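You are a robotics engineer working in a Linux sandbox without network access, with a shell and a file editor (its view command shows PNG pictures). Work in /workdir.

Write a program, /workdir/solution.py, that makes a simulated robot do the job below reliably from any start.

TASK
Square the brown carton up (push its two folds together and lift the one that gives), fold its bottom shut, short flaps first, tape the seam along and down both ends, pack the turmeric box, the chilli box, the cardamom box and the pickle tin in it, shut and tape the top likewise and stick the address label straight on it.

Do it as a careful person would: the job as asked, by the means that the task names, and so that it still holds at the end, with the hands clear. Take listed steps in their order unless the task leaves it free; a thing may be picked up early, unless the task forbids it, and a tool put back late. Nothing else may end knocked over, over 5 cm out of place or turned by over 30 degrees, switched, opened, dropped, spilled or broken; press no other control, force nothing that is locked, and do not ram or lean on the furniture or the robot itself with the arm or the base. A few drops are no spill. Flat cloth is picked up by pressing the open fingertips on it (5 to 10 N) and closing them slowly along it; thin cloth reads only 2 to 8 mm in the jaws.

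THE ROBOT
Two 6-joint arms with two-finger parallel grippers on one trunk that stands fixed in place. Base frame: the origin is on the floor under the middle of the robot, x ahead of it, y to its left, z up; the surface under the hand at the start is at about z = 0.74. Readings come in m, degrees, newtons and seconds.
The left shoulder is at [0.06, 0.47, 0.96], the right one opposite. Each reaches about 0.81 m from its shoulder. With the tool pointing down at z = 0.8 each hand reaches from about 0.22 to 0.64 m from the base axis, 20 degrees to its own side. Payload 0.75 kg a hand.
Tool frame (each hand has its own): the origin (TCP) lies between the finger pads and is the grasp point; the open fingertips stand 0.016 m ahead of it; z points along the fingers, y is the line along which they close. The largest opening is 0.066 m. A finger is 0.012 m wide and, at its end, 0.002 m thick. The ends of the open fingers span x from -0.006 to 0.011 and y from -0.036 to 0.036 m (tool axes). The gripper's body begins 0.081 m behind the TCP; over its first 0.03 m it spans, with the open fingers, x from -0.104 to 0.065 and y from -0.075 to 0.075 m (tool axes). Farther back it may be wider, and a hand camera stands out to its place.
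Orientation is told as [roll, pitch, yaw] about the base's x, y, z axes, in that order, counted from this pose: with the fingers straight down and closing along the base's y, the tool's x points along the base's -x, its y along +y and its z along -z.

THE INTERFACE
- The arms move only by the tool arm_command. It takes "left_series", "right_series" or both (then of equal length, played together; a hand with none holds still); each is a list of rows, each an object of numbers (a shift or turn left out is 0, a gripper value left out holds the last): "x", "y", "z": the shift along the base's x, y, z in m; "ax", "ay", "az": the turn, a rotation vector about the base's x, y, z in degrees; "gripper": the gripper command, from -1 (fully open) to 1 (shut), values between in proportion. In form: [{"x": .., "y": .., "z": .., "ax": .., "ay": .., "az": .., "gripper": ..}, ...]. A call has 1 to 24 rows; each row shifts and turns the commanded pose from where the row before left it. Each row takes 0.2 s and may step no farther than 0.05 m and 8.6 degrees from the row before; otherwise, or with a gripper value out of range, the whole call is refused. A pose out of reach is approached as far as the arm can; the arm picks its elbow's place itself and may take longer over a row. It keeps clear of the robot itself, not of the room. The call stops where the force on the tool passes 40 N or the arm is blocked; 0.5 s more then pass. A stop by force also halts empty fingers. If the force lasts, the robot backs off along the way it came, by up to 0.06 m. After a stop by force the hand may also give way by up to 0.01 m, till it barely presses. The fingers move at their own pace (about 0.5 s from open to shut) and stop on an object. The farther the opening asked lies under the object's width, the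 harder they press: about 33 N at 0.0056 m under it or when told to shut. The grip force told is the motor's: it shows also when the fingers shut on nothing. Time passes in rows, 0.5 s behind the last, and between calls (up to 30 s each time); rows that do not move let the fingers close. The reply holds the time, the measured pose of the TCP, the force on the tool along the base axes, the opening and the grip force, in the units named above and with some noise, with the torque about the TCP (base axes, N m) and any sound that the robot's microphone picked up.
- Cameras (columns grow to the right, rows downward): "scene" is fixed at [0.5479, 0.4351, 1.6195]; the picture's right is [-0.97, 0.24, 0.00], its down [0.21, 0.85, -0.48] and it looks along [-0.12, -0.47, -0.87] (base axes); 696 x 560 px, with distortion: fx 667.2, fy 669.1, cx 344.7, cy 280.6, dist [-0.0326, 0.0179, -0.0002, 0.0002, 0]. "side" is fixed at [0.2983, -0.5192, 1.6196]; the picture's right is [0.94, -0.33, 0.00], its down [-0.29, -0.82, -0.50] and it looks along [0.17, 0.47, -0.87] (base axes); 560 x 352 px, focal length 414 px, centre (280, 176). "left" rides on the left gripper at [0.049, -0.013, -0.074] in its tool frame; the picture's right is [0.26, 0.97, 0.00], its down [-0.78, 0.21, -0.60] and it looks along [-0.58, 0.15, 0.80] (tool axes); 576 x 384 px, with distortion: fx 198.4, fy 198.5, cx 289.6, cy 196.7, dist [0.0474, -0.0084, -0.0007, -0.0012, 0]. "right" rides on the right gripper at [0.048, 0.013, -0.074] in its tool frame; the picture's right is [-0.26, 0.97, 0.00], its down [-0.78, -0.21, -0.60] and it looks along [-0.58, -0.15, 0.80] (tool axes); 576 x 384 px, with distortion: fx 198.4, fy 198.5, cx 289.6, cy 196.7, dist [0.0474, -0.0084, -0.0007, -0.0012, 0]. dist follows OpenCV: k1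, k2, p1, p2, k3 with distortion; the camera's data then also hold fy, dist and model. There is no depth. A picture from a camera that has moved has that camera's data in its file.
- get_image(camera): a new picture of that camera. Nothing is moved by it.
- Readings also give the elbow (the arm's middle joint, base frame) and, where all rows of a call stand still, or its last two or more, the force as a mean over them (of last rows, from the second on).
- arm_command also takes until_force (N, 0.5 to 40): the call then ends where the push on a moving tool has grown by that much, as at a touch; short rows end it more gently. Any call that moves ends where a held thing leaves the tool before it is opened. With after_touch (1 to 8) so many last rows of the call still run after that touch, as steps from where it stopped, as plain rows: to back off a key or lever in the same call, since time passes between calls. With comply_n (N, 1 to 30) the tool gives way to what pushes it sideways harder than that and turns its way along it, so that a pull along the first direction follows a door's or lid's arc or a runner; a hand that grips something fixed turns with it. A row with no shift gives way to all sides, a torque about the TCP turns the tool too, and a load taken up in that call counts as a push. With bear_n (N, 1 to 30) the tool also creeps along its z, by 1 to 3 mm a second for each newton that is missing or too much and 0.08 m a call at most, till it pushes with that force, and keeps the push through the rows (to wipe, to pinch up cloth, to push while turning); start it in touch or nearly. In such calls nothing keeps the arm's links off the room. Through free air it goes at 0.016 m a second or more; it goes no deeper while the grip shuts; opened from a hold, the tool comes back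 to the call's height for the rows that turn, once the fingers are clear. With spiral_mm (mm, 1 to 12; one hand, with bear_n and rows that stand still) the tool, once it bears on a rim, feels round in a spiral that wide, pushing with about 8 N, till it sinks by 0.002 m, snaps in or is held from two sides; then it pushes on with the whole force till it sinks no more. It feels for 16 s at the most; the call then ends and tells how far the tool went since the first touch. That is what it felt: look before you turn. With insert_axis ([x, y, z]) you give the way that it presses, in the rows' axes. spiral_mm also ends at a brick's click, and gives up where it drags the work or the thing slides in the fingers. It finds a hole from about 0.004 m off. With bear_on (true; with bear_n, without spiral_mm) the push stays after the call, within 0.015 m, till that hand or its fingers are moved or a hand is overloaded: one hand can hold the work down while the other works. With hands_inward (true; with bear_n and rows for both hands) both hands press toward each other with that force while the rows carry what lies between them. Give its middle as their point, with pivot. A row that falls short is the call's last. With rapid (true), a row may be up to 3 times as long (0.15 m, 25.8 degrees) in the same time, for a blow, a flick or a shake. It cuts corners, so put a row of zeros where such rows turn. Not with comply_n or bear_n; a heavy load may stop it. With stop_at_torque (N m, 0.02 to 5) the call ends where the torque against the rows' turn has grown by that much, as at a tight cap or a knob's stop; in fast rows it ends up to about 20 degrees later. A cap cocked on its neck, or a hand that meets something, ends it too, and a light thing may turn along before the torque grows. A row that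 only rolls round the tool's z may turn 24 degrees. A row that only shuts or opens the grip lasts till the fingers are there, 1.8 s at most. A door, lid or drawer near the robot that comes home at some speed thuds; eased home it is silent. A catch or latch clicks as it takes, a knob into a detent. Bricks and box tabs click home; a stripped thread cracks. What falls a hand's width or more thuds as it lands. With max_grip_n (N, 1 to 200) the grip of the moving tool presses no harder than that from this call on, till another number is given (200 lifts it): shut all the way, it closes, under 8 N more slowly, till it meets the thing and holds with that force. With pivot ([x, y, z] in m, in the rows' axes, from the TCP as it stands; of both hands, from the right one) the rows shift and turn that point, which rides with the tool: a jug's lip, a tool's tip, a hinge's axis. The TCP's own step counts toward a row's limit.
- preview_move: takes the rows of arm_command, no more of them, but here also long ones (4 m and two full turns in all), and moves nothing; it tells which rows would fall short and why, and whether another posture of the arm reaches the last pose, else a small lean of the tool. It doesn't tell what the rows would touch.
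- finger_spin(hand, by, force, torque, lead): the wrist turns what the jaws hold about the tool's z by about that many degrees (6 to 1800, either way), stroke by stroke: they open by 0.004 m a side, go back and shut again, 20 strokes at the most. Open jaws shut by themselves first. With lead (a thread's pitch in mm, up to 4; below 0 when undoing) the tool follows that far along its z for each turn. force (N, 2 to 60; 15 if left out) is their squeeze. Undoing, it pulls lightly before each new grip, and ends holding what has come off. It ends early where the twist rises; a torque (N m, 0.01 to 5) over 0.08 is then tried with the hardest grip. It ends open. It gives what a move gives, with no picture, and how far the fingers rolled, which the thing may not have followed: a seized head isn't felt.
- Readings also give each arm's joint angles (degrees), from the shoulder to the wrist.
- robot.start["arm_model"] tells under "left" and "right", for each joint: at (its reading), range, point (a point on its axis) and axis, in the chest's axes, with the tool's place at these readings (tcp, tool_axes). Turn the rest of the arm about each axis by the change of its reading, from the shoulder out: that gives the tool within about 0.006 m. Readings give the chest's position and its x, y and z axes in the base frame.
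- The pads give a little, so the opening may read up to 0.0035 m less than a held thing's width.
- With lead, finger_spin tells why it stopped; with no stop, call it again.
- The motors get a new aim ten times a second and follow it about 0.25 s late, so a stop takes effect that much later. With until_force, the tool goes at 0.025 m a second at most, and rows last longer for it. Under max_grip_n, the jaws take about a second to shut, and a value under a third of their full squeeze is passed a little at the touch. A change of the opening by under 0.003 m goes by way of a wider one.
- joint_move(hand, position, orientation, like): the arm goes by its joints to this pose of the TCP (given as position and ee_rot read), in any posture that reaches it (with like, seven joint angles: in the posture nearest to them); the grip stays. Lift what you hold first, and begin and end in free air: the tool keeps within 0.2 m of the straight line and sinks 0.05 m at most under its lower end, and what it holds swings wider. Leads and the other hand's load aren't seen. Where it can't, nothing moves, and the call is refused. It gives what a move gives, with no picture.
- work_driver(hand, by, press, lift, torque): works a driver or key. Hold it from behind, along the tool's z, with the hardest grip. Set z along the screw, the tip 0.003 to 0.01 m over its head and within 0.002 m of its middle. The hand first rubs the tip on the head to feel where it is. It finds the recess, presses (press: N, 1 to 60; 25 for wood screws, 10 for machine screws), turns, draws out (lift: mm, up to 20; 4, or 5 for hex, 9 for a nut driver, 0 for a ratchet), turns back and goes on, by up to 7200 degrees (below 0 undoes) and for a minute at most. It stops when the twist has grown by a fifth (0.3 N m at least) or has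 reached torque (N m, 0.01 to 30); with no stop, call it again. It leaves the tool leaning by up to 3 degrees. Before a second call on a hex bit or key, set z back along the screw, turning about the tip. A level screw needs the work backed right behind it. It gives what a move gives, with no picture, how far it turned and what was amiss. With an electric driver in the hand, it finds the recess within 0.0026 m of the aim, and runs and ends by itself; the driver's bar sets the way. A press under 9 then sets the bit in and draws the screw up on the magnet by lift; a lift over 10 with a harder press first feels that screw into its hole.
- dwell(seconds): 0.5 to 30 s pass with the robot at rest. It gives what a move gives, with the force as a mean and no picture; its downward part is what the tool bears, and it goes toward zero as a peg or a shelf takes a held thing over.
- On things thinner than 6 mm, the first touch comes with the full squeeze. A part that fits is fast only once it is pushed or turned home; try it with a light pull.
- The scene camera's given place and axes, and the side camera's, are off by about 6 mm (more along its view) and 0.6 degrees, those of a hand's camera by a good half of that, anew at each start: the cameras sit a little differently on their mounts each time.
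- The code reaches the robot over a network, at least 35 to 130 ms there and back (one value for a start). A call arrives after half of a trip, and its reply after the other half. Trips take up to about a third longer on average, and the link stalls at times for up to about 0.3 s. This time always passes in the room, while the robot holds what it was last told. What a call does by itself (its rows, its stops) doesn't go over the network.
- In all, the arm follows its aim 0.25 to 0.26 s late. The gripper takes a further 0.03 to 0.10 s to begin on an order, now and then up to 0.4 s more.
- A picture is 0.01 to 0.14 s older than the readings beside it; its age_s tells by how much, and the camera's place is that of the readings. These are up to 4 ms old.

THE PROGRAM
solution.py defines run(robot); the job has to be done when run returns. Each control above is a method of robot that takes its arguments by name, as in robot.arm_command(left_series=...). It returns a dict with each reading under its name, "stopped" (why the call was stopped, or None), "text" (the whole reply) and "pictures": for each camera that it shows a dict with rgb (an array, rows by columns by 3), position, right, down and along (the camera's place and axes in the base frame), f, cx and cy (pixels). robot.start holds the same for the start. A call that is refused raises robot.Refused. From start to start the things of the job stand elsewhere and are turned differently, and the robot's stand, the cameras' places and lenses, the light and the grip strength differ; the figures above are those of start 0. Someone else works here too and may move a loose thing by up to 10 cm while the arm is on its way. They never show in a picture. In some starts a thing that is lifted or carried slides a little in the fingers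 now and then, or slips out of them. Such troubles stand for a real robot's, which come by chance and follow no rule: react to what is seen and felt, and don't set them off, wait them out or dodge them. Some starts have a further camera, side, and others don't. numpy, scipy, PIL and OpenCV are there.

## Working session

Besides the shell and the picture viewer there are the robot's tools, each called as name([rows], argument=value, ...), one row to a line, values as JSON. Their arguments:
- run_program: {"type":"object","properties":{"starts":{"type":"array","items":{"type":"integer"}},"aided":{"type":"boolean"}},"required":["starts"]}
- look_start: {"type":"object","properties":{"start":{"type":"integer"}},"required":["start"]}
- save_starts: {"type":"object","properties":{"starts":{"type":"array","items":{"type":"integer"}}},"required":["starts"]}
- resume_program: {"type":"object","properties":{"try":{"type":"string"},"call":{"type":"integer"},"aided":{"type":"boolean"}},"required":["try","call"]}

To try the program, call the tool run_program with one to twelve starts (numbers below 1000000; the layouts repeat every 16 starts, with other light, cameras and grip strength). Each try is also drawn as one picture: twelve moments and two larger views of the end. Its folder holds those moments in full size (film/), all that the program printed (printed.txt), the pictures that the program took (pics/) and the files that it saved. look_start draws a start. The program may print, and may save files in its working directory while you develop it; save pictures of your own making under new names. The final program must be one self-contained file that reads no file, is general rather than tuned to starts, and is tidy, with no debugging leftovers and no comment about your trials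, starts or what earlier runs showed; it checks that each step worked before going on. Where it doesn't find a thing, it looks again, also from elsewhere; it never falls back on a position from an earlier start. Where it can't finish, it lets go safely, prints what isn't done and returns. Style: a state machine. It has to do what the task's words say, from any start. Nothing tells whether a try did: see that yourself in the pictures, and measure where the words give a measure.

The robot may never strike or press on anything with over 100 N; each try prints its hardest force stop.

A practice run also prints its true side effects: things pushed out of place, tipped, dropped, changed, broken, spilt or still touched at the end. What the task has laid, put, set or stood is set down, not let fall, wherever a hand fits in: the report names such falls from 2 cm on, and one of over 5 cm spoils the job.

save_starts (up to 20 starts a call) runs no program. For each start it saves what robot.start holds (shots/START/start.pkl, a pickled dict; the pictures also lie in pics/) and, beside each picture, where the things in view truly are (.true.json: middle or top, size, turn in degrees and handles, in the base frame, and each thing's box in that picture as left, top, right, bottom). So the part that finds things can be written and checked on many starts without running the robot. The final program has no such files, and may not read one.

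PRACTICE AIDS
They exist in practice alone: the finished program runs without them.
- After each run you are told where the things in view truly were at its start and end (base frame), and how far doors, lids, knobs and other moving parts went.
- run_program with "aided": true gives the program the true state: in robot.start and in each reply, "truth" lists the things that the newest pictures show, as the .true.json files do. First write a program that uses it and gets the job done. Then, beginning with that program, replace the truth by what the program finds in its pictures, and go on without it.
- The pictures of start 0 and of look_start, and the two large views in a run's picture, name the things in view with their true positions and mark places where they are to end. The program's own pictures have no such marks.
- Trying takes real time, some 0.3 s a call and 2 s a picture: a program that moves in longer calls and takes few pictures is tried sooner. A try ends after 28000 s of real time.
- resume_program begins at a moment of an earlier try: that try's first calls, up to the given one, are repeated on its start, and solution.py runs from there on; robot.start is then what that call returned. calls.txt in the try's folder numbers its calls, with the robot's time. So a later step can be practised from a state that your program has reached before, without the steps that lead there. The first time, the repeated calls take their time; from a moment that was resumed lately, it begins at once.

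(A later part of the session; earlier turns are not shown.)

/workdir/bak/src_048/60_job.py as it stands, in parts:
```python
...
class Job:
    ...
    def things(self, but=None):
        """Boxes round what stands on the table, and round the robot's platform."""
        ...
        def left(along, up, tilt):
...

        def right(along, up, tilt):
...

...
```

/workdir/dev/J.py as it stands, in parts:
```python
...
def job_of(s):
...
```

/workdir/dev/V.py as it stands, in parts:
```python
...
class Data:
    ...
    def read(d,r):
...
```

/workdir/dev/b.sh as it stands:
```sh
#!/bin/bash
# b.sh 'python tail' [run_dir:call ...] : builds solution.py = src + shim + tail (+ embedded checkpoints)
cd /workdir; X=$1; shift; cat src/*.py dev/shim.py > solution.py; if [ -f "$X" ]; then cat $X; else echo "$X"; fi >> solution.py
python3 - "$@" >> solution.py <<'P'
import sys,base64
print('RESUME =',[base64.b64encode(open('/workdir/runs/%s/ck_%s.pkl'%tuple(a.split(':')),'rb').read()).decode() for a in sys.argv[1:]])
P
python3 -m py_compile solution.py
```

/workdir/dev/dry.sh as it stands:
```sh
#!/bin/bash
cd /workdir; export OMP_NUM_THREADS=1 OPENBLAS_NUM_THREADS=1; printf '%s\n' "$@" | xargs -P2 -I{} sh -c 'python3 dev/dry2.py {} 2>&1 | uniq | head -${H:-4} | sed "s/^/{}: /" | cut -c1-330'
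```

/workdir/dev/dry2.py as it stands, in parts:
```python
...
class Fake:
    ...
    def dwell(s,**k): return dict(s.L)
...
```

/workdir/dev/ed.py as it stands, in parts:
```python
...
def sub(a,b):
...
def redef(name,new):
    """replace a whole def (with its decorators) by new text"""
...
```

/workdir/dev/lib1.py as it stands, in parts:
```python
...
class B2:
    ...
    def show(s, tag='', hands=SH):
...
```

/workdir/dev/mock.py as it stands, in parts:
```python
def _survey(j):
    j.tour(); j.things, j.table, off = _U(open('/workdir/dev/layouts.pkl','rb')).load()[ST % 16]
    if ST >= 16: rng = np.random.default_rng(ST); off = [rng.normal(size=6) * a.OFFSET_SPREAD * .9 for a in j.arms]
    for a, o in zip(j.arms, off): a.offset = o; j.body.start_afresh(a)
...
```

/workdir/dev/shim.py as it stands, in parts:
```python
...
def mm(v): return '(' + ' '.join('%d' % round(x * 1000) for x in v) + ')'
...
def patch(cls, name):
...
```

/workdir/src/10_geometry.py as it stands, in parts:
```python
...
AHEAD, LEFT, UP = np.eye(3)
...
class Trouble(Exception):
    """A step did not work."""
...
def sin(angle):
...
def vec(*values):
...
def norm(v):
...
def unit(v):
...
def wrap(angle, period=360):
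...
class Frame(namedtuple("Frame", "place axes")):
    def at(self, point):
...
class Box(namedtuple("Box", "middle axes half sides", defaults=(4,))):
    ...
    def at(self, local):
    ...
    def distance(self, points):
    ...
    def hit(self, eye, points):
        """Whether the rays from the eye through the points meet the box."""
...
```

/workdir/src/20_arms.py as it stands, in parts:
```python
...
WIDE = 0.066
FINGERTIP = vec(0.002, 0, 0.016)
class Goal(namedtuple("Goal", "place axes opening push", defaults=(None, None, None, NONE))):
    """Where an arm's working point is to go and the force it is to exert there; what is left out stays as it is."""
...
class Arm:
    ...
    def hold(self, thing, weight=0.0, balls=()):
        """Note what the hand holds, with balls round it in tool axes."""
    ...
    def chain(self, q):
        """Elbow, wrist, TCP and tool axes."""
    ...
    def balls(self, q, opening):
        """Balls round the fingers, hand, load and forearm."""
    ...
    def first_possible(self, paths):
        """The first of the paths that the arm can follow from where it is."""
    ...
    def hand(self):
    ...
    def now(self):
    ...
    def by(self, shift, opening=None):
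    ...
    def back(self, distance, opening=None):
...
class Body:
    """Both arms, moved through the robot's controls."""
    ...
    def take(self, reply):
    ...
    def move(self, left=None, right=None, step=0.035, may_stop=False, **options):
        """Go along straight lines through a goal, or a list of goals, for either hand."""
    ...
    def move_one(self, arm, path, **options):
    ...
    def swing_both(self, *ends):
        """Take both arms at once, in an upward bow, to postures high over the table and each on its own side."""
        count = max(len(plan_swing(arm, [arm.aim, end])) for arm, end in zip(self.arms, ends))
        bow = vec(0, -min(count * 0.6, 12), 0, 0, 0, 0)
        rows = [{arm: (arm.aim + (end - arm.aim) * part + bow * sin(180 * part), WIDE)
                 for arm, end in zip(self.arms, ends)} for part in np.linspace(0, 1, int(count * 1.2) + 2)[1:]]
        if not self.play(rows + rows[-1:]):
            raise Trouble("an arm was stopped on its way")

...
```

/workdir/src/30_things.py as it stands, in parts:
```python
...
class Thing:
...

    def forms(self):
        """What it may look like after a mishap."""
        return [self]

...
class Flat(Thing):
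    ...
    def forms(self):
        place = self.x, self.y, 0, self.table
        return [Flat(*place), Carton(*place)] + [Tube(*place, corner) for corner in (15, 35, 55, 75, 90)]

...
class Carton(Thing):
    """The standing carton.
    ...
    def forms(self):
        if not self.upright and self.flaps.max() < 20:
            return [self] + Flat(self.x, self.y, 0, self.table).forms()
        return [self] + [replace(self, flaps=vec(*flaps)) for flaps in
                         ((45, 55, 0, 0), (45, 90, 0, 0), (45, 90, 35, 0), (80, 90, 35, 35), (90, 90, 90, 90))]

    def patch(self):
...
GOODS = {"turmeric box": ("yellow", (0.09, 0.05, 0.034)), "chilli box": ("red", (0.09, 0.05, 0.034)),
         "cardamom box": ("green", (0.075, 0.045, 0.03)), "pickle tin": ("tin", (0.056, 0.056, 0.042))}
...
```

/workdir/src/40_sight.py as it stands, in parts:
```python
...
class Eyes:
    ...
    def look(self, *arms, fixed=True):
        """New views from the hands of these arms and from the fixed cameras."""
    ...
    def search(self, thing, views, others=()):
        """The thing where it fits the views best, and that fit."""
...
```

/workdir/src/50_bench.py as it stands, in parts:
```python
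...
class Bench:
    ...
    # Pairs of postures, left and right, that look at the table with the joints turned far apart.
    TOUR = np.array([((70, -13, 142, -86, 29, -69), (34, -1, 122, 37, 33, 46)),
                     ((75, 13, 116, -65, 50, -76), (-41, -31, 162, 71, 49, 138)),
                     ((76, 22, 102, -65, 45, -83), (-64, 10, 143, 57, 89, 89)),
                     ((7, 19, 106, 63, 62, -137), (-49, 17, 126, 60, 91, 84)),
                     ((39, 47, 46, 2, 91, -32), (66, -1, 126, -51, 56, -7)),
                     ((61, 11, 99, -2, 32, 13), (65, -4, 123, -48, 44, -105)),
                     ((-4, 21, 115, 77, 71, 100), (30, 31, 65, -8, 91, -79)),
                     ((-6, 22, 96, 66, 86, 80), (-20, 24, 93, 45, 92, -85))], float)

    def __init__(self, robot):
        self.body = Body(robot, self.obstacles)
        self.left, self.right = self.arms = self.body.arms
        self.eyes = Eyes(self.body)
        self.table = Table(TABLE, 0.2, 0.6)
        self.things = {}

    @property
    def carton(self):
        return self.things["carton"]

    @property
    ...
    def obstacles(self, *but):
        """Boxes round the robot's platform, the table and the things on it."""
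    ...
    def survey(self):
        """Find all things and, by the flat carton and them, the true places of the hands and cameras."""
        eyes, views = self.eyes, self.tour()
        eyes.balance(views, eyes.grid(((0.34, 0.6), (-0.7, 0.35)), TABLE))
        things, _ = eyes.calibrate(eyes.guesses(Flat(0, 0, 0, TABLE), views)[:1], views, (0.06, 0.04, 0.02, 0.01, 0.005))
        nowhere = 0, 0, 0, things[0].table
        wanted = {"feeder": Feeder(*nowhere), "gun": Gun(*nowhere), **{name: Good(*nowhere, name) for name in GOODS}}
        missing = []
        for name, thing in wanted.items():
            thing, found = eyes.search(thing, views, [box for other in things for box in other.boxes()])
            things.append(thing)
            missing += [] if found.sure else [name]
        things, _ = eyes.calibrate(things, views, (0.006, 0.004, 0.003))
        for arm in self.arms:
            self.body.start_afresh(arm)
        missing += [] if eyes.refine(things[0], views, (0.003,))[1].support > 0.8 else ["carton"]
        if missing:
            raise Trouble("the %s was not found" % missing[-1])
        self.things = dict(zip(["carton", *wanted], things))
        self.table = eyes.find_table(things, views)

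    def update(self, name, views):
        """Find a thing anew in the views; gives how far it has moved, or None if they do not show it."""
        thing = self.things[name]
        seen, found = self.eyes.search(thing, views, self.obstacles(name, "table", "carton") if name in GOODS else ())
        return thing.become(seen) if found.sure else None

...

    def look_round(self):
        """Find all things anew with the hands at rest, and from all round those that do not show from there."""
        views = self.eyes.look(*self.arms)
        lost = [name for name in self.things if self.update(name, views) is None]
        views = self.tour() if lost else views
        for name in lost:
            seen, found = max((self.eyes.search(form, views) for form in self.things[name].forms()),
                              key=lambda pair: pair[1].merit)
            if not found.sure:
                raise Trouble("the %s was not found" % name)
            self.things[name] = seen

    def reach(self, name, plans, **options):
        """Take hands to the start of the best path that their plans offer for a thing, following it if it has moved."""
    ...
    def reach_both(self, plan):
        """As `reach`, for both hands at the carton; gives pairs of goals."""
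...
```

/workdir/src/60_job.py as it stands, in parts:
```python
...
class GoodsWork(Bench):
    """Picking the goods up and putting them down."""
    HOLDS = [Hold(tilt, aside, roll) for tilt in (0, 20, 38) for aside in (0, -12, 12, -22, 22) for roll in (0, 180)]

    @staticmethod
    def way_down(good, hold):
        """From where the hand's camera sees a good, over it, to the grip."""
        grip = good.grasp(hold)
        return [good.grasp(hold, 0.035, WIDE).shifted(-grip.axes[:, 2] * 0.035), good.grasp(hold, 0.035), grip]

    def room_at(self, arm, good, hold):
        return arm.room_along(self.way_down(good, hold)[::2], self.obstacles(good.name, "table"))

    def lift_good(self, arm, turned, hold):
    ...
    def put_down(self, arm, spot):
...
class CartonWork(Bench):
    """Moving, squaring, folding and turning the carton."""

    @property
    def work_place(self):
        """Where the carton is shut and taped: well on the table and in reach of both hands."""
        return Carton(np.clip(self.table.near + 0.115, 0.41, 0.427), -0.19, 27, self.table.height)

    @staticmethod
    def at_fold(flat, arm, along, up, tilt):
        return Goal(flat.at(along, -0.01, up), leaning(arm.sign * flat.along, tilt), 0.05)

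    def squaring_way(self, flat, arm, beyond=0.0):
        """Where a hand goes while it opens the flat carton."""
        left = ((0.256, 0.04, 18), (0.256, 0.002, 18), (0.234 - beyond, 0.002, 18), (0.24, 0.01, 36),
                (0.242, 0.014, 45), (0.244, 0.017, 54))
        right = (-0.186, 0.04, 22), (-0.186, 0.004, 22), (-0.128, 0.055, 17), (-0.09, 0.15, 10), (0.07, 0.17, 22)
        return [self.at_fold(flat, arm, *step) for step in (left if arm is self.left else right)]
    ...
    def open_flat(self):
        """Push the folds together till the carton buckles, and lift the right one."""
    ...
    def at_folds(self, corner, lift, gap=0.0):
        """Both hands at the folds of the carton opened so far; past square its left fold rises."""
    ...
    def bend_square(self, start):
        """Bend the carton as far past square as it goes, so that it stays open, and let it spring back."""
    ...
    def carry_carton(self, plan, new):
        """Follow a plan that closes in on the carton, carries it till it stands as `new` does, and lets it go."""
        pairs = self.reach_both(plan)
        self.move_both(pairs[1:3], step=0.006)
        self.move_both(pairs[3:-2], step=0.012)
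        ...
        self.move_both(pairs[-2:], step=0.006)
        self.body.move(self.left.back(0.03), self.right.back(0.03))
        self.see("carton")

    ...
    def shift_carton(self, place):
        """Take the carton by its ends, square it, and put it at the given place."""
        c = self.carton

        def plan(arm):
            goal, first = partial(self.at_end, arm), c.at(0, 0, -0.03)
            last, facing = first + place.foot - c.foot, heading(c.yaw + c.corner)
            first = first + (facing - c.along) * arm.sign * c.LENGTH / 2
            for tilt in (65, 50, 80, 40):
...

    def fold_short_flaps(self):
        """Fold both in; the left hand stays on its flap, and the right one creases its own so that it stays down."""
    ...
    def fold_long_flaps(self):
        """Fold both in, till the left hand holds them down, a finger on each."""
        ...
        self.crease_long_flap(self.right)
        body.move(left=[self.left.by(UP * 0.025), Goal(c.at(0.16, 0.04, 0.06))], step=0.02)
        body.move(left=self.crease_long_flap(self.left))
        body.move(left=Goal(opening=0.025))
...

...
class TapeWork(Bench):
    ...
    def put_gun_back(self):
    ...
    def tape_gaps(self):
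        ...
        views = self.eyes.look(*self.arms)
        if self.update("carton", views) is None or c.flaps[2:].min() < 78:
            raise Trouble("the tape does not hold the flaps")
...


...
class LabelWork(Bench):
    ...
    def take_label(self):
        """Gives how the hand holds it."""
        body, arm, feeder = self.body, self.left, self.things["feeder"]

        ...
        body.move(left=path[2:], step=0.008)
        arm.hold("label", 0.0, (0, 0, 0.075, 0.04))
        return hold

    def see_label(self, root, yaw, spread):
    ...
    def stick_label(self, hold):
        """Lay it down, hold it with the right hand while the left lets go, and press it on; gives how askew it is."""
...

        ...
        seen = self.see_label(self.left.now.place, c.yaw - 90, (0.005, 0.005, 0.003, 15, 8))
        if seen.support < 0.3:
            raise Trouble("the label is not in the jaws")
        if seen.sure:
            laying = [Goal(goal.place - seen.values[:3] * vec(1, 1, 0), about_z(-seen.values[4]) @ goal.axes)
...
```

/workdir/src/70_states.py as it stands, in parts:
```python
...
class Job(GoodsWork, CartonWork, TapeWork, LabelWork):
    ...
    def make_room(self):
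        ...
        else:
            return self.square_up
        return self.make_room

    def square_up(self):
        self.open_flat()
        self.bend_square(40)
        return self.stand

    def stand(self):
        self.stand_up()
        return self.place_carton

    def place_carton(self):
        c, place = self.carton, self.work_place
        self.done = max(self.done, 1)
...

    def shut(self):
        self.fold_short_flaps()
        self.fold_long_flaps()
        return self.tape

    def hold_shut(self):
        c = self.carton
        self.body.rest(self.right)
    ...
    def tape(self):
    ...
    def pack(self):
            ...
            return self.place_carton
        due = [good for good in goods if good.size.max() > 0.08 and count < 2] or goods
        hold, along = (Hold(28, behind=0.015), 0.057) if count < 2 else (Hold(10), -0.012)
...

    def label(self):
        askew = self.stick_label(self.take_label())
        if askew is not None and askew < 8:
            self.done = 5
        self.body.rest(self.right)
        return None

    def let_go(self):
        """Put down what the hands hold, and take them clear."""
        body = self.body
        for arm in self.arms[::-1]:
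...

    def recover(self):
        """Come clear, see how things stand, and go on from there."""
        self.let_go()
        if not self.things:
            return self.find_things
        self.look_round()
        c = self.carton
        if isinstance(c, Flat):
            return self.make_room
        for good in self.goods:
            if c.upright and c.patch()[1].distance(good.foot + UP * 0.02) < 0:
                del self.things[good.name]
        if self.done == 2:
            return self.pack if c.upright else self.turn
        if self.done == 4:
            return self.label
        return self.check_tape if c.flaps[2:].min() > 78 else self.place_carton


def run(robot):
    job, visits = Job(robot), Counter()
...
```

```bash
cd /workdir && cat > /tmp/a.py <<'E'
exec(open('/workdir/dev/J.py').read())
j=job_of(0)
def info(a,q):
    b=a.balls(q,WIDE); _,_,tcp,ax=a.chain(q); cam=tcp+ax@vec(.049,0,-.074); d=ax@vec(-.58,-.15*a.sign,.8); hit=cam+d*(cam[2]-.76)/max(-d[2],.05)
    return '%s low %d look %s'%(mm(tcp),1000*(b[:,2]-b[:,3]).min(),mm(hit[:2]))
print([info(a,Body.REST) for a in j.arms])
for P in j.TOUR: print(' | '.join(info(a,q) for a,q in zip(j.arms,P)),'   UP: ',' | '.join(info(a,q+vec(0,-25,0,0,0,0)) for a,q in zip(j.arms,P)))
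for q in ((45,-10,85,0,85,0),(20,5,65,20,95,0),(-20,-10,85,0,85,0),(75,-10,85,-25,85,0)):
    print(q,[info(a,vec(*q)) for a in j.arms])
E
python3 /tmp/a.py
```

```text
['(317 447 1170) low 1152 look (1255 533)', '(317 -447 1170) low 1152 look (1255 -533)']
(272 169 962) low 929 look (299 89) | (364 -186 946) low 912 look (480 -194)    UP:  (261 201 1112) low 1035 look (401 -149) | (337 -204 1120) low 1080 look (854 -96)
(302 102 919) low 900 look (328 73) | (297 -487 928) low 889 look (410 -201)    UP:  (296 123 1099) low 1054 look (417 -94) | (293 -484 1011) low 976 look (516 -190)
(305 16 920) low 898 look (327 -25) | (277 -533 925) low 882 look (232 16)    UP:  (298 45 1135) low 1080 look (424 -233) | (277 -533 993) low 957 look (279 -246)
(468 262 933) low 905 look (437 -3264) | (350 -540 933) low 886 look (255 -203)    UP:  (440 265 1117) low 1079 look (293 -6941) | (343 -532 1038) low 990 look (316 -283)
(480 121 906) low 888 look (541 36) | (312 -219 940) low 904 look (480 -69)    UP:  (458 139 1142) low 1119 look (835 -347) | (303 -240 1082) low 1042 look (1009 517)
(316 16 983) low 962 look (851 -486) | (315 -168 967) low 950 look (319 -138)    UP:  (287 68 1201) low 1179 look (6306 -5906) | (298 -203 1128) low 1087 look (390 6)
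(458 313 927) low 890 look (295 64) | (489 -254 959) low 940 look (483 -148)    UP:  (436 312 1093) low 1030 look (331 -41) | (451 -276 1162) low 1135 look (589 72)
(484 332 997) low 940 look (362 170) | (459 -465 951) low 916 look (799 249)    UP:  (430 326 1165) low 1108 look (424 102) | (430 -454 1110) low 1088 look (1413 1240)
(45, -10, 85, 0, 85, 0) ['(318 212 1156) low 1138 look (823 -121)', '(318 -212 1156) low 1138 look (823 121)']
(20, 5, 65, 20, 95, 0) ['(427 264 1175) low 1147 look (880 8)', '(427 -264 1175) low 1147 look (880 -8)']
(-20, -10, 85, 0, 85, 0) ['(403 595 1156) low 1138 look (918 912)', '(403 -595 1156) low 1138 look (918 -912)']
(75, -10, 85, -25, 85, 0) ['(234 144 1174) low 1143 look (881 -490)', '(234 -144 1174) low 1143 look (881 490)']
```

```bash
cd /workdir && cat > /tmp/e.py <<'E'
exec(open('/workdir/dev/ed.py').read())
sub('''                     ((-6, 22, 96, 66, 86, 80), (-20, 24, 93, 45, 92, -85))], float)
''','''                     ((-6, 22, 96, 66, 86, 80), (-20, 24, 93, 45, 92, -85))], float)
    # Such pairs that pass over the standing carton.
    HIGH_TOUR = np.array([((40, 0, 80, 0, 112, 0), (-10, 0, 78, 0, 112, 0)),
                          ((20, 22, 55, 0, 108, 70), (32, 0, 78, 0, 114, 0)),
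                          ((62, 24, 50, 0, 112, -90), (12, 22, 52, 0, 110, 75))], float)
''')
redef('tour','''
    def tour(self, stops):
        """Views from all round; the hands have to be high."""
        rest = Body.REST, Body.REST
        self.body.swing_both(*rest)
        views = self.eyes.look(*self.arms)
        for postures in stops:
            self.body.swing_both(*postures)
            views += self.eyes.look(*self.arms, fixed=False)
        self.body.swing_both(*rest)
        return views + self.eyes.look()
''')
sub("eyes, views = self.eyes, self.tour()","eyes, views = self.eyes, self.tour(self.TOUR)")
sub("bow * sin(180 * part), WIDE)","bow * sin(180 * part), None if arm.held else WIDE)")
redef('look_round','''
    def look_round(self):
        """Find all things anew, in whatever form they now have; gives the names of those that do not show."""
        views, lost = self.tour(self.HIGH_TOUR), []
        for name, thing in self.things.items():
            seen, found = max((self.eyes.search(form, views, self.others(name)) for form in thing.forms()),
                              key=lambda pair: pair[1].merit * pair[1].support)
            if found.sure:
                self.things[name] = seen
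            else:
                lost.append(name)
        return lost
''')
sub('''    def update(self, name, views):''','''    def others(self, name):
        """Boxes in which a thing is not to be searched for."""
        return self.obstacles(name, "table", "carton") if name in GOODS else ()

    def update(self, name, views):''')
sub('''self.eyes.search(thing, views, self.obstacles(name, "table", "carton") if name in GOODS else ())''','self.eyes.search(thing, views, self.others(name))')
sub("place = self.x, self.y, 0, self.table","place = self.x, self.y, wrap(self.yaw, 180), self.table")
sub('''        return [self] + [replace(self, flaps=vec(*flaps)) for flaps in
                         ((45, 55, 0, 0), (45, 90, 0, 0), (45, 90, 35, 0), (80, 90, 35, 35), (90, 90, 90, 90))]
''','''        turned = [replace(self, upright=True, flaps=np.zeros(4))] if self.taped else []
        return [self] + turned + [replace(self, flaps=vec(*flaps)) for flaps in
                                  ((45, 55, 0, 0), (45, 90, 0, 0), (82, 90, 35, 0), (82, 90, 35, 35), (90, 90, 90, 90))]
''')
sub('''    def forms(self):
        if not self.upright and''','''    @property
    def taped(self):
        """Whether the long flaps lie flat, as they do by themselves only under tape."""
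        return self.flaps[2:].min() > 78

    def forms(self):
        if not self.upright and''')
sub('''is None or c.flaps[2:].min() < 78:''','is None or not c.taped:')
sub('''    @staticmethod
    def at_fold(''','''    @property
    def packing_place(self):
        return Carton(0.44, -0.22, 0, self.table.height, upright=True)

    @staticmethod
    def at_fold(''')
sub('''        c = self.carton
        new = Carton(max(self.work_place.x, 0.44), -0.22, 0, c.table, upright=True)
''','''        c, new = self.carton, self.packing_place
''')
sub('''        c = self.carton

        def plan(arm):
            goal, first = partial(self.at_end, arm), c.at(0, 0, -0.03)
''','''        c = self.carton
        place = replace(place, yaw=np.clip(place.yaw, c.yaw - 35, c.yaw + 35))

        def plan(arm):
            goal, first = partial(self.at_end, arm), c.at(0, 0, -0.03)
''')
sub('''        body.move(left=[self.left.by(UP * 0.025), Goal(c.at(0.16, 0.04, 0.06))], step=0.02)
''','''        if self.left.push.any():
            body.move(left=[self.left.by(UP * 0.025), Goal(c.at(0.16, 0.04, 0.06))], step=0.02)
''')
sub('''        self.body.move(self.left.back(0.03), self.right.back(0.03))
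''','''        self.body.move(*(arm.first_possible([[arm.back(0.03)], [arm.goal]]) for arm in self.arms))
''')
redef('square_up','''
    def square_up(self):
        corner = self.carton.corner
        if corner < 9:
            self.open_flat()
        else:
            self.reach_both(lambda arm: [[self.at_folds(self.carton.corner, 0.018, gap)[arm is self.right]
                                          for gap in (0.03, 0)]])
        self.bend_square(40 if corner < 9 else corner)
        return self.stand if self.carton.corner > 55 else self.square_up
''')
redef('shut','''
    def shut(self):
        if self.carton.flaps[2:].max() < 20:
            self.fold_short_flaps()
        self.fold_long_flaps()
        return self.tape
''')
sub('''        due = [good for good in goods''','''        c, place = self.carton, self.packing_place
        if norm(c.foot - place.foot) > 0.045 or abs(c.yaw - place.yaw) > 14:
            self.shift_carton(place)
            return self.pack
        due = [good for good in goods''')
redef('recover','''
    def recover(self):
        """Come clear, see how things stand, and go on from there."""
        self.let_go(keep=("label",))
        if not self.things:
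            return self.find_things
        lost, c = self.look_round(), self.carton
        if "carton" in lost:
            raise Trouble("the carton was not found")
        if isinstance(c, Flat):
            return self.stand if c.corner > 55 else self.square_up if c.corner > 9 else self.make_room
        for good in self.goods:
            if c.upright and c.patch()[1].distance(good.foot + UP * 0.02) < 0:
                del self.things[good.name]
        if self.done == 2:
            return self.pack if c.upright else self.turn
        if self.done == 4:
            return self.label
        return self.check_tape if c.taped else self.place_carton
''')
redef('let_go','''
    def let_go(self, keep=()):
        """Put down what the hands hold, and take them clear."""
        body = self.body
        body.take(body.robot.dwell(seconds=0.5))
        for arm in self.arms[::-1]:
            held = arm.held
            if isinstance(held, Thing) and arm.width < 0.012:
                self.things[getattr(held, "name", "gun")] = replace(held, x=arm.hand.place[0], y=arm.hand.place[1])
            elif isinstance(held, Gun):
                away = unit((arm.now.place - self.carton.foot) * vec(1, 1, 0)) * 0.03
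                body.move_one(arm, arm.first_possible([[arm.by(away), arm.by(away + UP * 0.1)], [Goal()]]), may_stop=True)
                self.put_gun_back()
            elif isinstance(held, Good):
                body.move_one(arm, arm.first_possible([[arm.by(UP * up)] for up in (0.2, 0.1, 0)]), may_stop=True)
                self.put_down(arm, held)
            if held not in keep:
                arm.hold(None)
                arm.point = FINGERTIP
                body.move_one(arm, Goal(arm.goal.place, None, min(arm.width + 0.02, WIDE)), may_stop=True)
            if np.abs(arm.aim - body.REST).max() > 10:
                body.move_one(arm, arm.first_possible([[arm.back(far)] for far in (0.07, 0.03, 0)]), step=0.015,
                              may_stop=True)
        body.rest(*self.arms)
''')
redef('label','''
    def label(self):
        if not self.left.held:
            self.take_label()
        askew = self.stick_label(self.grip)
        if askew is not None and askew < 8:
            self.done = 5
        self.body.rest(self.right)
        return None
''')
sub('''        """Gives how the hand holds it."""
''','')
sub('''        arm.hold("label", 0.0, (0, 0, 0.075, 0.04))
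        return hold
''','''        arm.hold("label", 0.0, (0, 0, 0.075, 0.04))
        self.grip = hold
''')
sub('''        if seen.support < 0.3:
''','''        if seen.support < 0.3:
            self.left.hold(None)
''')
E
python3 /tmp/e.py; sed -i 's/j.tour();/j.tour(j.TOUR);/' dev/mock.py; cat >> /tmp/a.py <<'E'
print()
for P in j.HIGH_TOUR: print(' | '.join(info(a,q) for a,q in zip(j.arms,P)))
E
python3 /tmp/a.py | tail -3;  dev/b.sh "STOP = lambda j,n,k: n in ('recover',) and k>3" && H=3 dev/dry.sh $(seq 0 15) | grep -v "dry ok\|halted\|is done" | sort -n
```

```text
(300 269 1117) low 1101 look (472 220) | (373 -525 1126) low 1110 look (540 -631)
(476 319 1084) low 1066 look (546 560) | (324 -305 1127) low 1111 look (505 -280)
(268 78 1094) low 1075 look (74 -72) | (492 -378 1099) low 1081 look (514 -643)
```

```bash
cd /workdir && sed -i 's/(20, 22, 55, 0, 108, 70)/(20, 22, 55, 0, 108, -70)/; s/(62, 24, 50, 0, 112, -90), (12, 22, 52, 0, 110, 75)/(62, 24, 50, 0, 112, 60), (12, 22, 52, 0, 110, -75)/' src/50_bench.py && python3 /tmp/a.py | tail -3; dev/b.sh "STOP = lambda j,n,k: (n in ('recover',) and k>3) or j.body.time>1150" && H=3 dev/dry.sh 1
```

```text
(300 269 1117) low 1101 look (472 220) | (373 -525 1126) low 1110 look (540 -631)
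(476 319 1084) low 1066 look (522 97) | (324 -305 1127) low 1111 look (505 -280)
(268 78 1094) low 1075 look (498 176) | (492 -378 1099) low 1081 look (558 -143)
1: The job is done.
1: 1 dry ok, t 832.4 pics 195 cpu 7 {'find_things': 1, 'make_room': 4, 'square_up': 1, 'stand': 1, 'place_carton': 3, 'shut': 2, 'tape': 2, 'check_tape': 2, 'turn': 1, 'pack': 9, 'label': 1}
```

run_program(starts=[1,2,4,5,6,7,8,10,11,12,13,14], aided=true)

```text
start 1: the program ran to its end; ended at 1178 s after 780 calls; force stops 0; side effects: none; picture: runs/054_start1/film.png
truly, at the start (base frame, m): brown carton middle [0.46, -0.231, 0.742], turned -92.0 degrees; turmeric box middle [0.382, 0.225, 0.757], turned -31.0 degrees; brown carton inside top [0.415, -0.229, 0.828], turned -92.0 degrees; chilli box middle [0.388, 0.072, 0.757], turned 30.0 degrees; cardamom box middle [0.539, 0.222, 0.755], turned 149.0 degrees; pickle tin middle [0.383, -0.047, 0.761], turned 126.0 degrees; address label middle [0.578, 0.038, 0.815], turned -89.0 degrees; brown carton left bottom flap middle [0.371, -0.192, 0.749], turned to 0.0 degrees (shut 90.0, open 0.0); brown carton front bottom flap middle [0.366, -0.227, 0.742], turned to 0.0 degrees (shut 90.0, open 0.0); brown carton left wall middle [0.461, -0.196, 0.749], turned to 2.0 degrees (shut 90.0, open 0.0); brown carton back bottom flap middle [0.359, -0.397, 0.752], turned to 0.0 degrees (shut 90.0, open 0.0); brown carton back wall middle [0.453, -0.401, 0.752], turned to 178.0 degrees (shut 90.0, open 0.0); brown carton left top flap middle [0.551, -0.199, 0.749], turned to 0.0 degrees (shut 90.0, open 0.0); brown carton front top flap middle [0.554, -0.235, 0.742], turned to 0.0 degrees (shut 90.0, open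 0.0); brown carton right bottom flap middle [0.362, -0.432, 0.745], turned to -0.0 degrees (shut 90.0, open 0.0); brown carton right wall middle [0.452, -0.436, 0.745], turned to 2.0 degrees (shut 90.0, open 0.0)
truly, at the end (base frame, m): brown carton middle [0.488, -0.156, 0.792], turned -61.0 degrees; address label middle [0.578, 0.038, 0.815], turned -89.0 degrees; red tape gun middle [0.621, -0.581, 0.769], turned 7.0 degrees; brown carton right wall middle [0.472, -0.306, 0.792], turned to 88.8 degrees (shut 90.0, open 0.0); brown carton right top flap middle [0.45, -0.269, 0.838], turned to 91.4 degrees (shut 90.0, open 0.0); brown carton back top flap middle [0.376, -0.222, 0.843], turned to 90.2 degrees (shut 90.0, open 0.0); brown carton back wall middle [0.338, -0.243, 0.792], turned to 91.2 degrees (shut 90.0, open 0.0); brown carton front top flap middle [0.45, -0.177, 0.843], turned to 90.3 degrees (shut 90.0, open 0.0)
truly, parts that move: brown carton left bottom flap turns from 90 (shut) to 0 (open) degrees: 0 at the start, 0 to 94.5 on the way, 89.7 at the end; brown carton front bottom flap turns from 90 (shut) to 0 (open) degrees: 0 at the start, -1.8 to 90.3 on the way, 90 at the end; brown carton left wall turns from 90 (shut) to 0 (open) degrees: 2 at the start, 2 to 135 on the way, 88.8 at the end; brown carton back bottom flap turns from 90 (shut) to 0 (open) degrees: 0 at the start, 0 to 90.3 on the way, 90 at the end; brown carton back wall turns from 90 (shut) to 0 (open) degrees: 178 at the start, 45 to 178 on the way, 91.2 at the end; brown carton left top flap turns from 90 (shut) to 0 (open) degrees: 0 at the start, 0 to 94.4 on the way, 90 at the end; brown carton front top flap turns from 90 (shut) to 0 (open) degrees: 0 at the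 start, -0.5 to 90.3 on the way, 90.3 at the end; brown carton right bottom flap turns from 90 (shut) to 0 (open) degrees: -0 at the start, -0 to 172 on the way, 89.7 at the end
No tape on the right end.
No tape on the right end.
No tape on the right end.
halted

start 2: the program ran to its end; ended at 931 s after 649 calls; force stops 2, the hardest at 58 N; side effects: pa carton left top is still touched; picture: runs/054_start2/film.png
truly, at the start (base frame, m): brown carton middle [0.496, -0.185, 0.742], turned -90.0 degrees; turmeric box middle [0.35, -0.007, 0.757], turned 166.0 degrees; brown carton inside top [0.451, -0.185, 0.828], turned -90.0 degrees; chilli box middle [0.399, 0.149, 0.757], turned -157.0 degrees; cardamom box middle [0.501, 0.02, 0.755], turned -80.0 degrees; pickle tin middle [0.51, 0.212, 0.761], turned 25.0 degrees; address label middle [0.616, 0.065, 0.815], turned -90.0 degrees; brown carton left bottom flap middle [0.406, -0.15, 0.749], turned to 0.0 degrees (shut 90.0, open 0.0); brown carton front bottom flap middle [0.402, -0.185, 0.742], turned to 0.0 degrees (shut 90.0, open 0.0); brown carton left wall middle [0.496, -0.15, 0.749], turned to 2.0 degrees (shut 90.0, open 0.0); brown carton back bottom flap middle [0.402, -0.355, 0.752], turned to 0.0 degrees (shut 90.0, open 0.0); brown carton right bottom flap middle [0.406, -0.39, 0.745], turned to -0.0 degrees (shut 90.0, open 0.0); brown carton back wall middle [0.496, -0.355, 0.752], turned to 178.0 degrees (shut 90.0, open 0.0); label feeder middle [0.642, 0.065, 0.777], turned -90.0 degrees; brown carton left top flap middle [0.586, -0.15, 0.749], turned to 0.0 degrees (shut 90.0, open 0.0); brown carton front top flap middle [0.59, -0.185, 0.742], turned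 to 0.0 degrees (shut 90.0, open 0.0)
truly, at the end (base frame, m): brown carton middle [0.495, -0.146, 0.792], turned -63.0 degrees; chilli box middle [0.427, -0.1, 0.764], turned -65.0 degrees; cardamom box middle [0.465, -0.175, 0.761], turned -66.0 degrees; address label middle [0.616, 0.065, 0.815], turned -90.0 degrees; brown carton left top flap middle [0.384, -0.116, 0.836], turned to 93.9 degrees (shut 90.0, open 0.0); brown carton left wall middle [0.364, -0.078, 0.792], turned to 88.0 degrees (shut 90.0, open 0.0); brown carton front top flap middle [0.496, -0.145, 0.886], turned to -1.3 degrees (shut 90.0, open 0.0); brown carton left bottom flap middle [0.384, -0.116, 0.745], turned to 89.7 degrees (shut 90.0, open 0.0); brown carton back top flap middle [0.342, -0.228, 0.886], turned to -0.2 degrees (shut 90.0, open 0.0); brown carton right top flap middle [0.452, -0.258, 0.833], turned to 97.7 degrees (shut 90.0, open 0.0); brown carton front bottom flap middle [0.456, -0.165, 0.742], turned to 90.0 degrees (shut 90.0, open 0.0); brown carton right wall middle [0.473, -0.296, 0.792], turned to 88.0 degrees (shut 90.0, open 0.0); brown carton back wall middle [0.342, -0.228, 0.792], turned to 92.0 degrees (shut 90.0, open 0.0); label feeder middle [0.642, 0.065, 0.777], turned -90.0 degrees; red tape gun middle [0.503, -0.603, 0.769], turned 9.0 degrees
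truly, parts that move: brown carton left bottom flap turns from 90 (shut) to 0 (open) degrees: 0 at the start, 0 to 95 on the way, 89.7 at the end; brown carton front bottom flap turns from 90 (shut) to 0 (open) degrees: 0 at the start, -0.6 to 90.3 on the way, 90 at the end; brown carton left wall turns from 90 (shut) to 0 (open) degrees: 2 at the start, 2 to 135 on the way, 88 at the end; brown carton back bottom flap turns from 90 (shut) to 0 (open) degrees: 0 at the start, 0 to 90.3 on the way, 90 at the end; brown carton right bottom flap turns from 90 (shut) to 0 (open) degrees: -0 at the start, -0 to 172 on the way, 89.7 at the end; brown carton back wall turns from 90 (shut) to 0 (open) degrees: 178 at the start, 45 to 178 on the way, 92 at the end; brown carton left top flap turns from 90 (shut) to 0 (open) degrees: 0 at the start, 0 to 94.9 on the way, 93.9 at the end; brown carton front top flap turns from 90 (shut) to 0 (open) degrees: 0 at the start, -1.5 to 2.5 on the way, -1.3 at the end
Trouble in pack: the chilli box is not in sight.
Trouble in shut: a move was stopped.
Trouble in shut: the long flap is not in the jaws.
Trouble in shut: a move was stopped.
halted

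start 4: the program ran to its end; ended at 1177 s after 708 calls; force stops 0; side effects: none; picture: runs/054_start4/film.png
truly, at the start (base frame, m): turmeric box middle [0.446, 0.02, 0.757], turned -6.0 degrees; brown carton inside top [0.47, -0.183, 0.828], turned -94.0 degrees; chilli box middle [0.438, 0.157, 0.757], turned 25.0 degrees; cardamom box middle [0.547, 0.028, 0.755], turned -98.0 degrees; pickle tin middle [0.507, 0.291, 0.761], turned -64.0 degrees; address label middle [0.657, 0.147, 0.815], turned -63.0 degrees; brown carton front bottom flap middle [0.421, -0.18, 0.742], turned to 0.0 degrees (shut 90.0, open 0.0); brown carton left bottom flap middle [0.427, -0.145, 0.749], turned to 0.0 degrees (shut 90.0, open 0.0); brown carton back bottom flap middle [0.41, -0.35, 0.752], turned to 0.0 degrees (shut 90.0, open 0.0); brown carton right bottom flap middle [0.412, -0.385, 0.745], turned to -0.0 degrees (shut 90.0, open 0.0); brown carton left wall middle [0.516, -0.151, 0.749], turned to 2.0 degrees (shut 90.0, open 0.0); brown carton back wall middle [0.503, -0.356, 0.752], turned to 178.0 degrees (shut 90.0, open 0.0); brown carton right wall middle [0.501, -0.391, 0.745], turned to 2.0 degrees (shut 90.0, open 0.0); brown carton front top flap middle [0.608, -0.192, 0.742], turned to 0.0 degrees (shut 90.0, open 0.0); brown carton left top flap middle [0.606, -0.157, 0.749], turned to 0.0 degrees (shut 90.0, open 0.0); brown carton back top flap middle [0.597, -0.361, 0.752], turned to 0.0 degrees (shut 90.0, open 0.0)
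truly, at the end (base frame, m): brown carton middle [0.374, -0.238, 0.876], turned -60.0 degrees; turmeric box middle [0.416, 0.315, 0.757], turned 66.0 degrees; brown carton inside top [0.449, -0.195, 0.921], turned -60.0 degrees; chilli box middle [0.531, 0.135, 0.757], turned 14.0 degrees; cardamom box middle [0.442, 0.194, 0.755], turned -119.0 degrees; pickle tin middle [0.507, 0.291, 0.761], turned -64.0 degrees; address label middle [0.657, 0.147, 0.815], turned -63.0 degrees; red tape gun middle [0.645, -0.578, 0.769], turned 20.0 degrees; brown carton right top flap middle [0.511, -0.301, 0.787], turned to -0.0 degrees (shut 90.0, open 0.0); brown carton right wall middle [0.511, -0.301, 0.876], turned to 89.0 degrees (shut 90.0, open 0.0); brown carton right bottom flap middle [0.49, -0.263, 0.923], turned to 90.7 degrees (shut 90.0, open 0.0); brown carton front top flap middle [0.375, -0.238, 0.783], turned to 0.4 degrees (shut 90.0, open 0.0); brown carton front bottom flap middle [0.412, -0.216, 0.927], turned to 90.1 degrees (shut 90.0, open 0.0)
truly, parts that move: brown carton front bottom flap turns from 90 (shut) to 0 (open) degrees: 0 at the start, -0.6 to 90.3 on the way, 90.1 at the end; brown carton left bottom flap turns from 90 (shut) to 0 (open) degrees: 0 at the start, 0 to 95.1 on the way, 90 at the end; brown carton back bottom flap turns from 90 (shut) to 0 (open) degrees: 0 at the start, -1.6 to 90.3 on the way, 90.3 at the end; brown carton right bottom flap turns from 90 (shut) to 0 (open) degrees: -0 at the start, -0 to 172 on the way, 90.7 at the end; brown carton left wall turns from 90 (shut) to 0 (open) degrees: 2 at the start, 2 to 135 on the way, 89 at the end; brown carton back wall turns from 90 (shut) to 0 (open) degrees: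 178 at the start, 45 to 178 on the way, 91 at the end; brown carton right wall turns from 90 (shut) to 0 (open) degrees: 2 at the start, 2 to 135 on the way, 89 at the end; brown carton front top flap turns from 90 (shut) to 0 (open) degrees: 0 at the start, 0 to 5.4 on the way, 0.4 at the end
Trouble in tape: the roller slid off the edge.
No tape on the right end.
No tape on the right end.
No tape on the right end.
No tape on the right end.
No tape on the right end.
halted

start 5: the program ran to its end; ended at 967 s after 639 calls; force stops 0; side effects: none; picture: runs/054_start5/film.png
truly, at the start (base frame, m): brown carton middle [0.531, -0.216, 0.742], turned -98.0 degrees; turmeric box middle [0.413, -0.015, 0.757], turned 93.0 degrees; brown carton inside top [0.487, -0.21, 0.828], turned -98.0 degrees; chilli box middle [0.358, 0.141, 0.757], turned -142.0 degrees; cardamom box middle [0.497, 0.106, 0.755], turned 18.0 degrees; pickle tin middle [0.574, 0.2, 0.761], turned 134.0 degrees; address label middle [0.616, 0.065, 0.815], turned -90.0 degrees; brown carton left bottom flap middle [0.447, -0.169, 0.749], turned to 0.0 degrees (shut 90.0, open 0.0); brown carton front bottom flap middle [0.438, -0.203, 0.742], turned to 0.0 degrees (shut 90.0, open 0.0); brown carton left wall middle [0.536, -0.181, 0.749], turned to 2.0 degrees (shut 90.0, open 0.0); brown carton back bottom flap middle [0.415, -0.371, 0.752], turned to 0.0 degrees (shut 90.0, open 0.0); brown carton right bottom flap middle [0.414, -0.407, 0.745], turned to -0.0 degrees (shut 90.0, open 0.0); brown carton back wall middle [0.508, -0.384, 0.752], turned to 178.0 degrees (shut 90.0, open 0.0); brown carton left top flap middle [0.625, -0.194, 0.749], turned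 to 0.0 degrees (shut 90.0, open 0.0); brown carton front top flap middle [0.624, -0.229, 0.742], turned to 0.0 degrees (shut 90.0, open 0.0)
truly, at the end (base frame, m): brown carton middle [0.495, -0.152, 0.792], turned -61.0 degrees; address label middle [0.387, -0.219, 0.845], turned -150.0 degrees; brown carton back top flap middle [0.384, -0.22, 0.843], turned to 90.1 degrees (shut 90.0, open 0.0); brown carton right top flap middle [0.458, -0.266, 0.835], turned to 95.0 degrees (shut 90.0, open 0.0); brown carton back wall middle [0.346, -0.242, 0.792], turned to 91.6 degrees (shut 90.0, open 0.0); brown carton right wall middle [0.48, -0.303, 0.792], turned to 88.4 degrees (shut 90.0, open 0.0)
truly, parts that move: brown carton left bottom flap turns from 90 (shut) to 0 (open) degrees: 0 at the start, 0 to 94.5 on the way, 89.7 at the end; brown carton front bottom flap turns from 90 (shut) to 0 (open) degrees: 0 at the start, 0 to 90.3 on the way, 90 at the end; brown carton left wall turns from 90 (shut) to 0 (open) degrees: 2 at the start, 2 to 135 on the way, 88.4 at the end; brown carton back bottom flap turns from 90 (shut) to 0 (open) degrees: 0 at the start, 0 to 90.3 on the way, 90 at the end; brown carton right bottom flap turns from 90 (shut) to 0 (open) degrees: -0 at the start, -0 to 172 on the way, 89.7 at the end; brown carton back wall turns from 90 (shut) to 0 (open) degrees: 178 at the start, 45 to 178 on the way, 91.6 at the end; brown carton left top flap turns from 90 (shut) to 0 (open) degrees: 0 at the start, 0 to 94.5 on the way, 89.8 at the end; brown carton front top flap turns from 90 (shut) to 0 (open) degrees: 0 at the start, 0 to 90.1 on the way, 90 at the end
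The job is done.

start 6: the program crashed; ended at 197 s after 121 calls; force stops 0; side effects: none; picture: runs/054_start6/film.png
truly, at the start (base frame, m): brown carton middle [0.46, -0.081, 0.742], turned -83.0 degrees; turmeric box middle [0.381, 0.138, 0.757], turned 131.0 degrees; brown carton inside top [0.415, -0.086, 0.828], turned -83.0 degrees; chilli box middle [0.406, 0.3, 0.757], turned 102.0 degrees; cardamom box middle [0.531, 0.131, 0.755], turned 35.0 degrees; pickle tin middle [0.507, 0.305, 0.761], turned -106.0 degrees; address label middle [0.602, 0.286, 0.815], turned -79.0 degrees; brown carton left bottom flap middle [0.366, -0.057, 0.749], turned to 0.0 degrees (shut 90.0, open 0.0); brown carton front bottom flap middle [0.367, -0.093, 0.742], turned to 0.0 degrees (shut 90.0, open 0.0); brown carton left wall middle [0.455, -0.046, 0.749], turned to 2.0 degrees (shut 90.0, open 0.0); brown carton left top flap middle [0.544, -0.034, 0.749], turned to 0.0 degrees (shut 90.0, open 0.0); brown carton back bottom flap middle [0.389, -0.261, 0.752], turned to 0.0 degrees (shut 90.0, open 0.0); brown carton front top flap middle [0.553, -0.068, 0.742], turned to 0.0 degrees (shut 90.0, open 0.0); brown carton back wall middle [0.482, -0.249, 0.752], turned to 178.0 degrees (shut 90.0, open 0.0); brown carton right bottom flap middle [0.397, -0.296, 0.745], turned to -0.0 degrees (shut 90.0, open 0.0); label feeder middle [0.628, 0.291, 0.777], turned -79.0 degrees
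truly, at the end (base frame, m): brown carton middle [0.398, -0.057, 0.742], turned -82.0 degrees; turmeric box middle [0.47, 0.199, 0.757], turned 58.0 degrees; brown carton inside top [0.354, -0.063, 0.828], turned -82.0 degrees; chilli box middle [0.406, 0.3, 0.757], turned 102.0 degrees; cardamom box middle [0.531, 0.131, 0.755], turned 35.0 degrees; pickle tin middle [0.507, 0.305, 0.761], turned -106.0 degrees; address label middle [0.602, 0.286, 0.815], turned -79.0 degrees; red tape gun middle [0.481, -0.47, 0.769], turned 9.0 degrees
truly, parts that move: brown carton left bottom flap turns from 90 (shut) to 0 (open) degrees: 0 at the start, 0 to 0 on the way, 0 at the end; brown carton front bottom flap turns from 90 (shut) to 0 (open) degrees: 0 at the start, 0 to 0.1 on the way, 0.1 at the end; brown carton left wall turns from 90 (shut) to 0 (open) degrees: 2 at the start, 2 to 2 on the way, 2 at the end; brown carton left top flap turns from 90 (shut) to 0 (open) degrees: 0 at the start, 0 to 0 on the way, 0 at the end; brown carton back bottom flap turns from 90 (shut) to 0 (open) degrees: 0 at the start, 0 to 0 on the way, 0 at the end; brown carton front top flap turns from 90 (shut) to 0 (open) degrees: 0 at the start, 0 to 0 on the way, 0 at the end; brown carton back wall turns from 90 (shut) to 0 (open) degrees: 178 at the start, 178 to 178 on the way, 178 at the end; brown carton right bottom flap turns from 90 (shut) to 0 (open) degrees: -0 at the start, -0 to -0 on the way, -0 at the end
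Trouble in make_room: the carton is not in sight.
Trouble in square_up: the carton is not in sight.
Traceback (most recent call last):
  File "solution.py", line 2078, in run
    try: _run(robot)
         ~~~~^^^^^^^
  File "solution.py", line 1972, in run
    state = state()
  File "solution.py", line 2019, in new
    def new(self, *a, **k): return f(lambda: old(self, *a, **k), self, *a, **k)
                                   ~^^^^^^^^^^^^^^^^^^^^^^^^^^^^^^^^^^^^^^^^^^^
  File "solution.py", line 2059, in _
    try: return do()
                ~~^^
  File "solution.py", line 2019, in <lambda>
    def new(self, *a, **k): return f(lambda: old(self, *a, **k), self, *a, **k)
                                             ~~~^^^^^^^^^^^^^^^
  File "solution.py", line 1819, in make_room
    site, in_the_way = self.squaring_site()
                       ~~~~~~~~~~~~~~~~~~^^
  File "solution.py", line 2019, in new
    def new(self, *a, **k): return f(lambda: old(self, *a, **k), self, *a, **k)
                                   ~^^^^^^^^^^^^^^^^^^^^^^^^^^^^^^^^^^^^^^^^^^^
  File "solution.py", line 2045, in _
    t = time.process_time(); r = do()
                                 ~~^^
  File "solution.py", line 2019, in <lambda>
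    def new(self, *a, **k): return f(lambda: old(self, *a, **k), self, *a, **k)
                                             ~~~^^^^^^^^^^^^^^^
  File "solution.py", line 1394, in squaring_site
    site, margin = (flat.with_values(flat.values + move), 0.01) if effort else (flat, 0)
                                     ~~~~~~~~~~~~^~~~~~
ValueError: operands could not be broadcast together with shapes (4,) (3,)

start 7: the program ran to its end; ended at 788 s after 491 calls; force stops 0; side effects: none; picture: runs/054_start7/film.png
truly, at the start (base frame, m): brown carton middle [0.501, -0.207, 0.742], turned -101.0 degrees; turmeric box middle [0.395, 0.243, 0.757], turned 103.0 degrees; brown carton inside top [0.457, -0.198, 0.828], turned -101.0 degrees; chilli box middle [0.371, 0.132, 0.757], turned 26.0 degrees; cardamom box middle [0.398, 0.026, 0.755], turned -151.0 degrees; pickle tin middle [0.555, -0.014, 0.761], turned -155.0 degrees; address label middle [0.576, 0.165, 0.815], turned -108.0 degrees; brown carton back bottom flap middle [0.375, -0.355, 0.752], turned to 0.0 degrees (shut 90.0, open 0.0); brown carton front bottom flap middle [0.409, -0.188, 0.742], turned to 0.0 degrees (shut 90.0, open 0.0); brown carton left bottom flap middle [0.42, -0.155, 0.749], turned to 0.0 degrees (shut 90.0, open 0.0); brown carton back wall middle [0.467, -0.374, 0.752], turned to 178.0 degrees (shut 90.0, open 0.0); brown carton right bottom flap middle [0.372, -0.39, 0.745], turned to -0.0 degrees (shut 90.0, open 0.0); brown carton left wall middle [0.508, -0.173, 0.749], turned to 2.0 degrees (shut 90.0, open 0.0); brown carton right wall middle [0.46, -0.408, 0.745], turned to 2.0 degrees (shut 90.0, open 0.0); brown carton back top flap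 middle [0.559, -0.392, 0.752], turned to 0.0 degrees (shut 90.0, open 0.0); brown carton front top flap middle [0.593, -0.226, 0.742], turned to 0.0 degrees (shut 90.0, open 0.0)
truly, at the end (base frame, m): brown carton middle [0.519, -0.214, 0.792], turned -89.0 degrees; chilli box middle [0.477, -0.142, 0.764], turned 95.0 degrees; cardamom box middle [0.488, 0.269, 0.755], turned 154.0 degrees; pickle tin middle [0.514, 0.164, 0.761], turned -135.0 degrees; address label middle [0.576, 0.165, 0.815], turned -108.0 degrees; label feeder middle [0.601, 0.157, 0.777], turned -108.0 degrees; brown carton left wall middle [0.429, -0.093, 0.792], turned to 90.4 degrees (shut 90.0, open 0.0); brown carton left top flap middle [0.429, -0.093, 0.882], turned to -0.7 degrees (shut 90.0, open 0.0); brown carton right top flap middle [0.435, -0.337, 0.882], turned to -0.2 degrees (shut 90.0, open 0.0); brown carton back top flap middle [0.345, -0.216, 0.886], turned to -0.7 degrees (shut 90.0, open 0.0); brown carton front top flap middle [0.518, -0.214, 0.886], turned to 1.2 degrees (shut 90.0, open 0.0); brown carton front bottom flap middle [0.475, -0.215, 0.742], turned to 90.1 degrees (shut 90.0, open 0.0); brown carton back wall middle [0.345, -0.216, 0.793], turned to 89.6 degrees (shut 90.0, open 0.0); brown carton right wall middle [0.434, -0.337, 0.793], turned to 90.4 degrees (shut 90.0, open 0.0)
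truly, parts that move: brown carton back bottom flap turns from 90 (shut) to 0 (open) degrees: 0 at the start, -1.4 to 90 on the way, 89.9 at the end; brown carton front bottom flap turns from 90 (shut) to 0 (open) degrees: 0 at the start, -0.1 to 90.3 on the way, 90.1 at the end; brown carton left bottom flap turns from 90 (shut) to 0 (open) degrees: 0 at the start, 0 to 94.4 on the way, 89.8 at the end; brown carton back wall turns from 90 (shut) to 0 (open) degrees: 178 at the start, 45 to 178 on the way, 89.6 at the end; brown carton right bottom flap turns from 90 (shut) to 0 (open) degrees: -0 at the start, -0 to 172 on the way, 89.9 at the end; brown carton left wall turns from 90 (shut) to 0 (open) degrees: 2 at the start, 2 to 135 on the way, 90.4 at the end; brown carton right wall turns from 90 (shut) to 0 (open) degrees: 2 at the start, 2 to 135 on the way, 90.4 at the end; brown carton back top flap turns from 90 (shut) to 0 (open) degrees: 0 at the start, -4 to 1.4 on the way, -0.7 at the end
Trouble in pack: the pickle tin is not in sight.
Trouble in pack: the pickle tin is not in sight.
Trouble in pack: the pickle tin is not in sight.
Trouble in pack: the pickle tin is not in sight.
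halted

start 8: the program ran to its end; ended at 1004 s after 702 calls; force stops 0; side effects: none; picture: runs/054_start8/film.png
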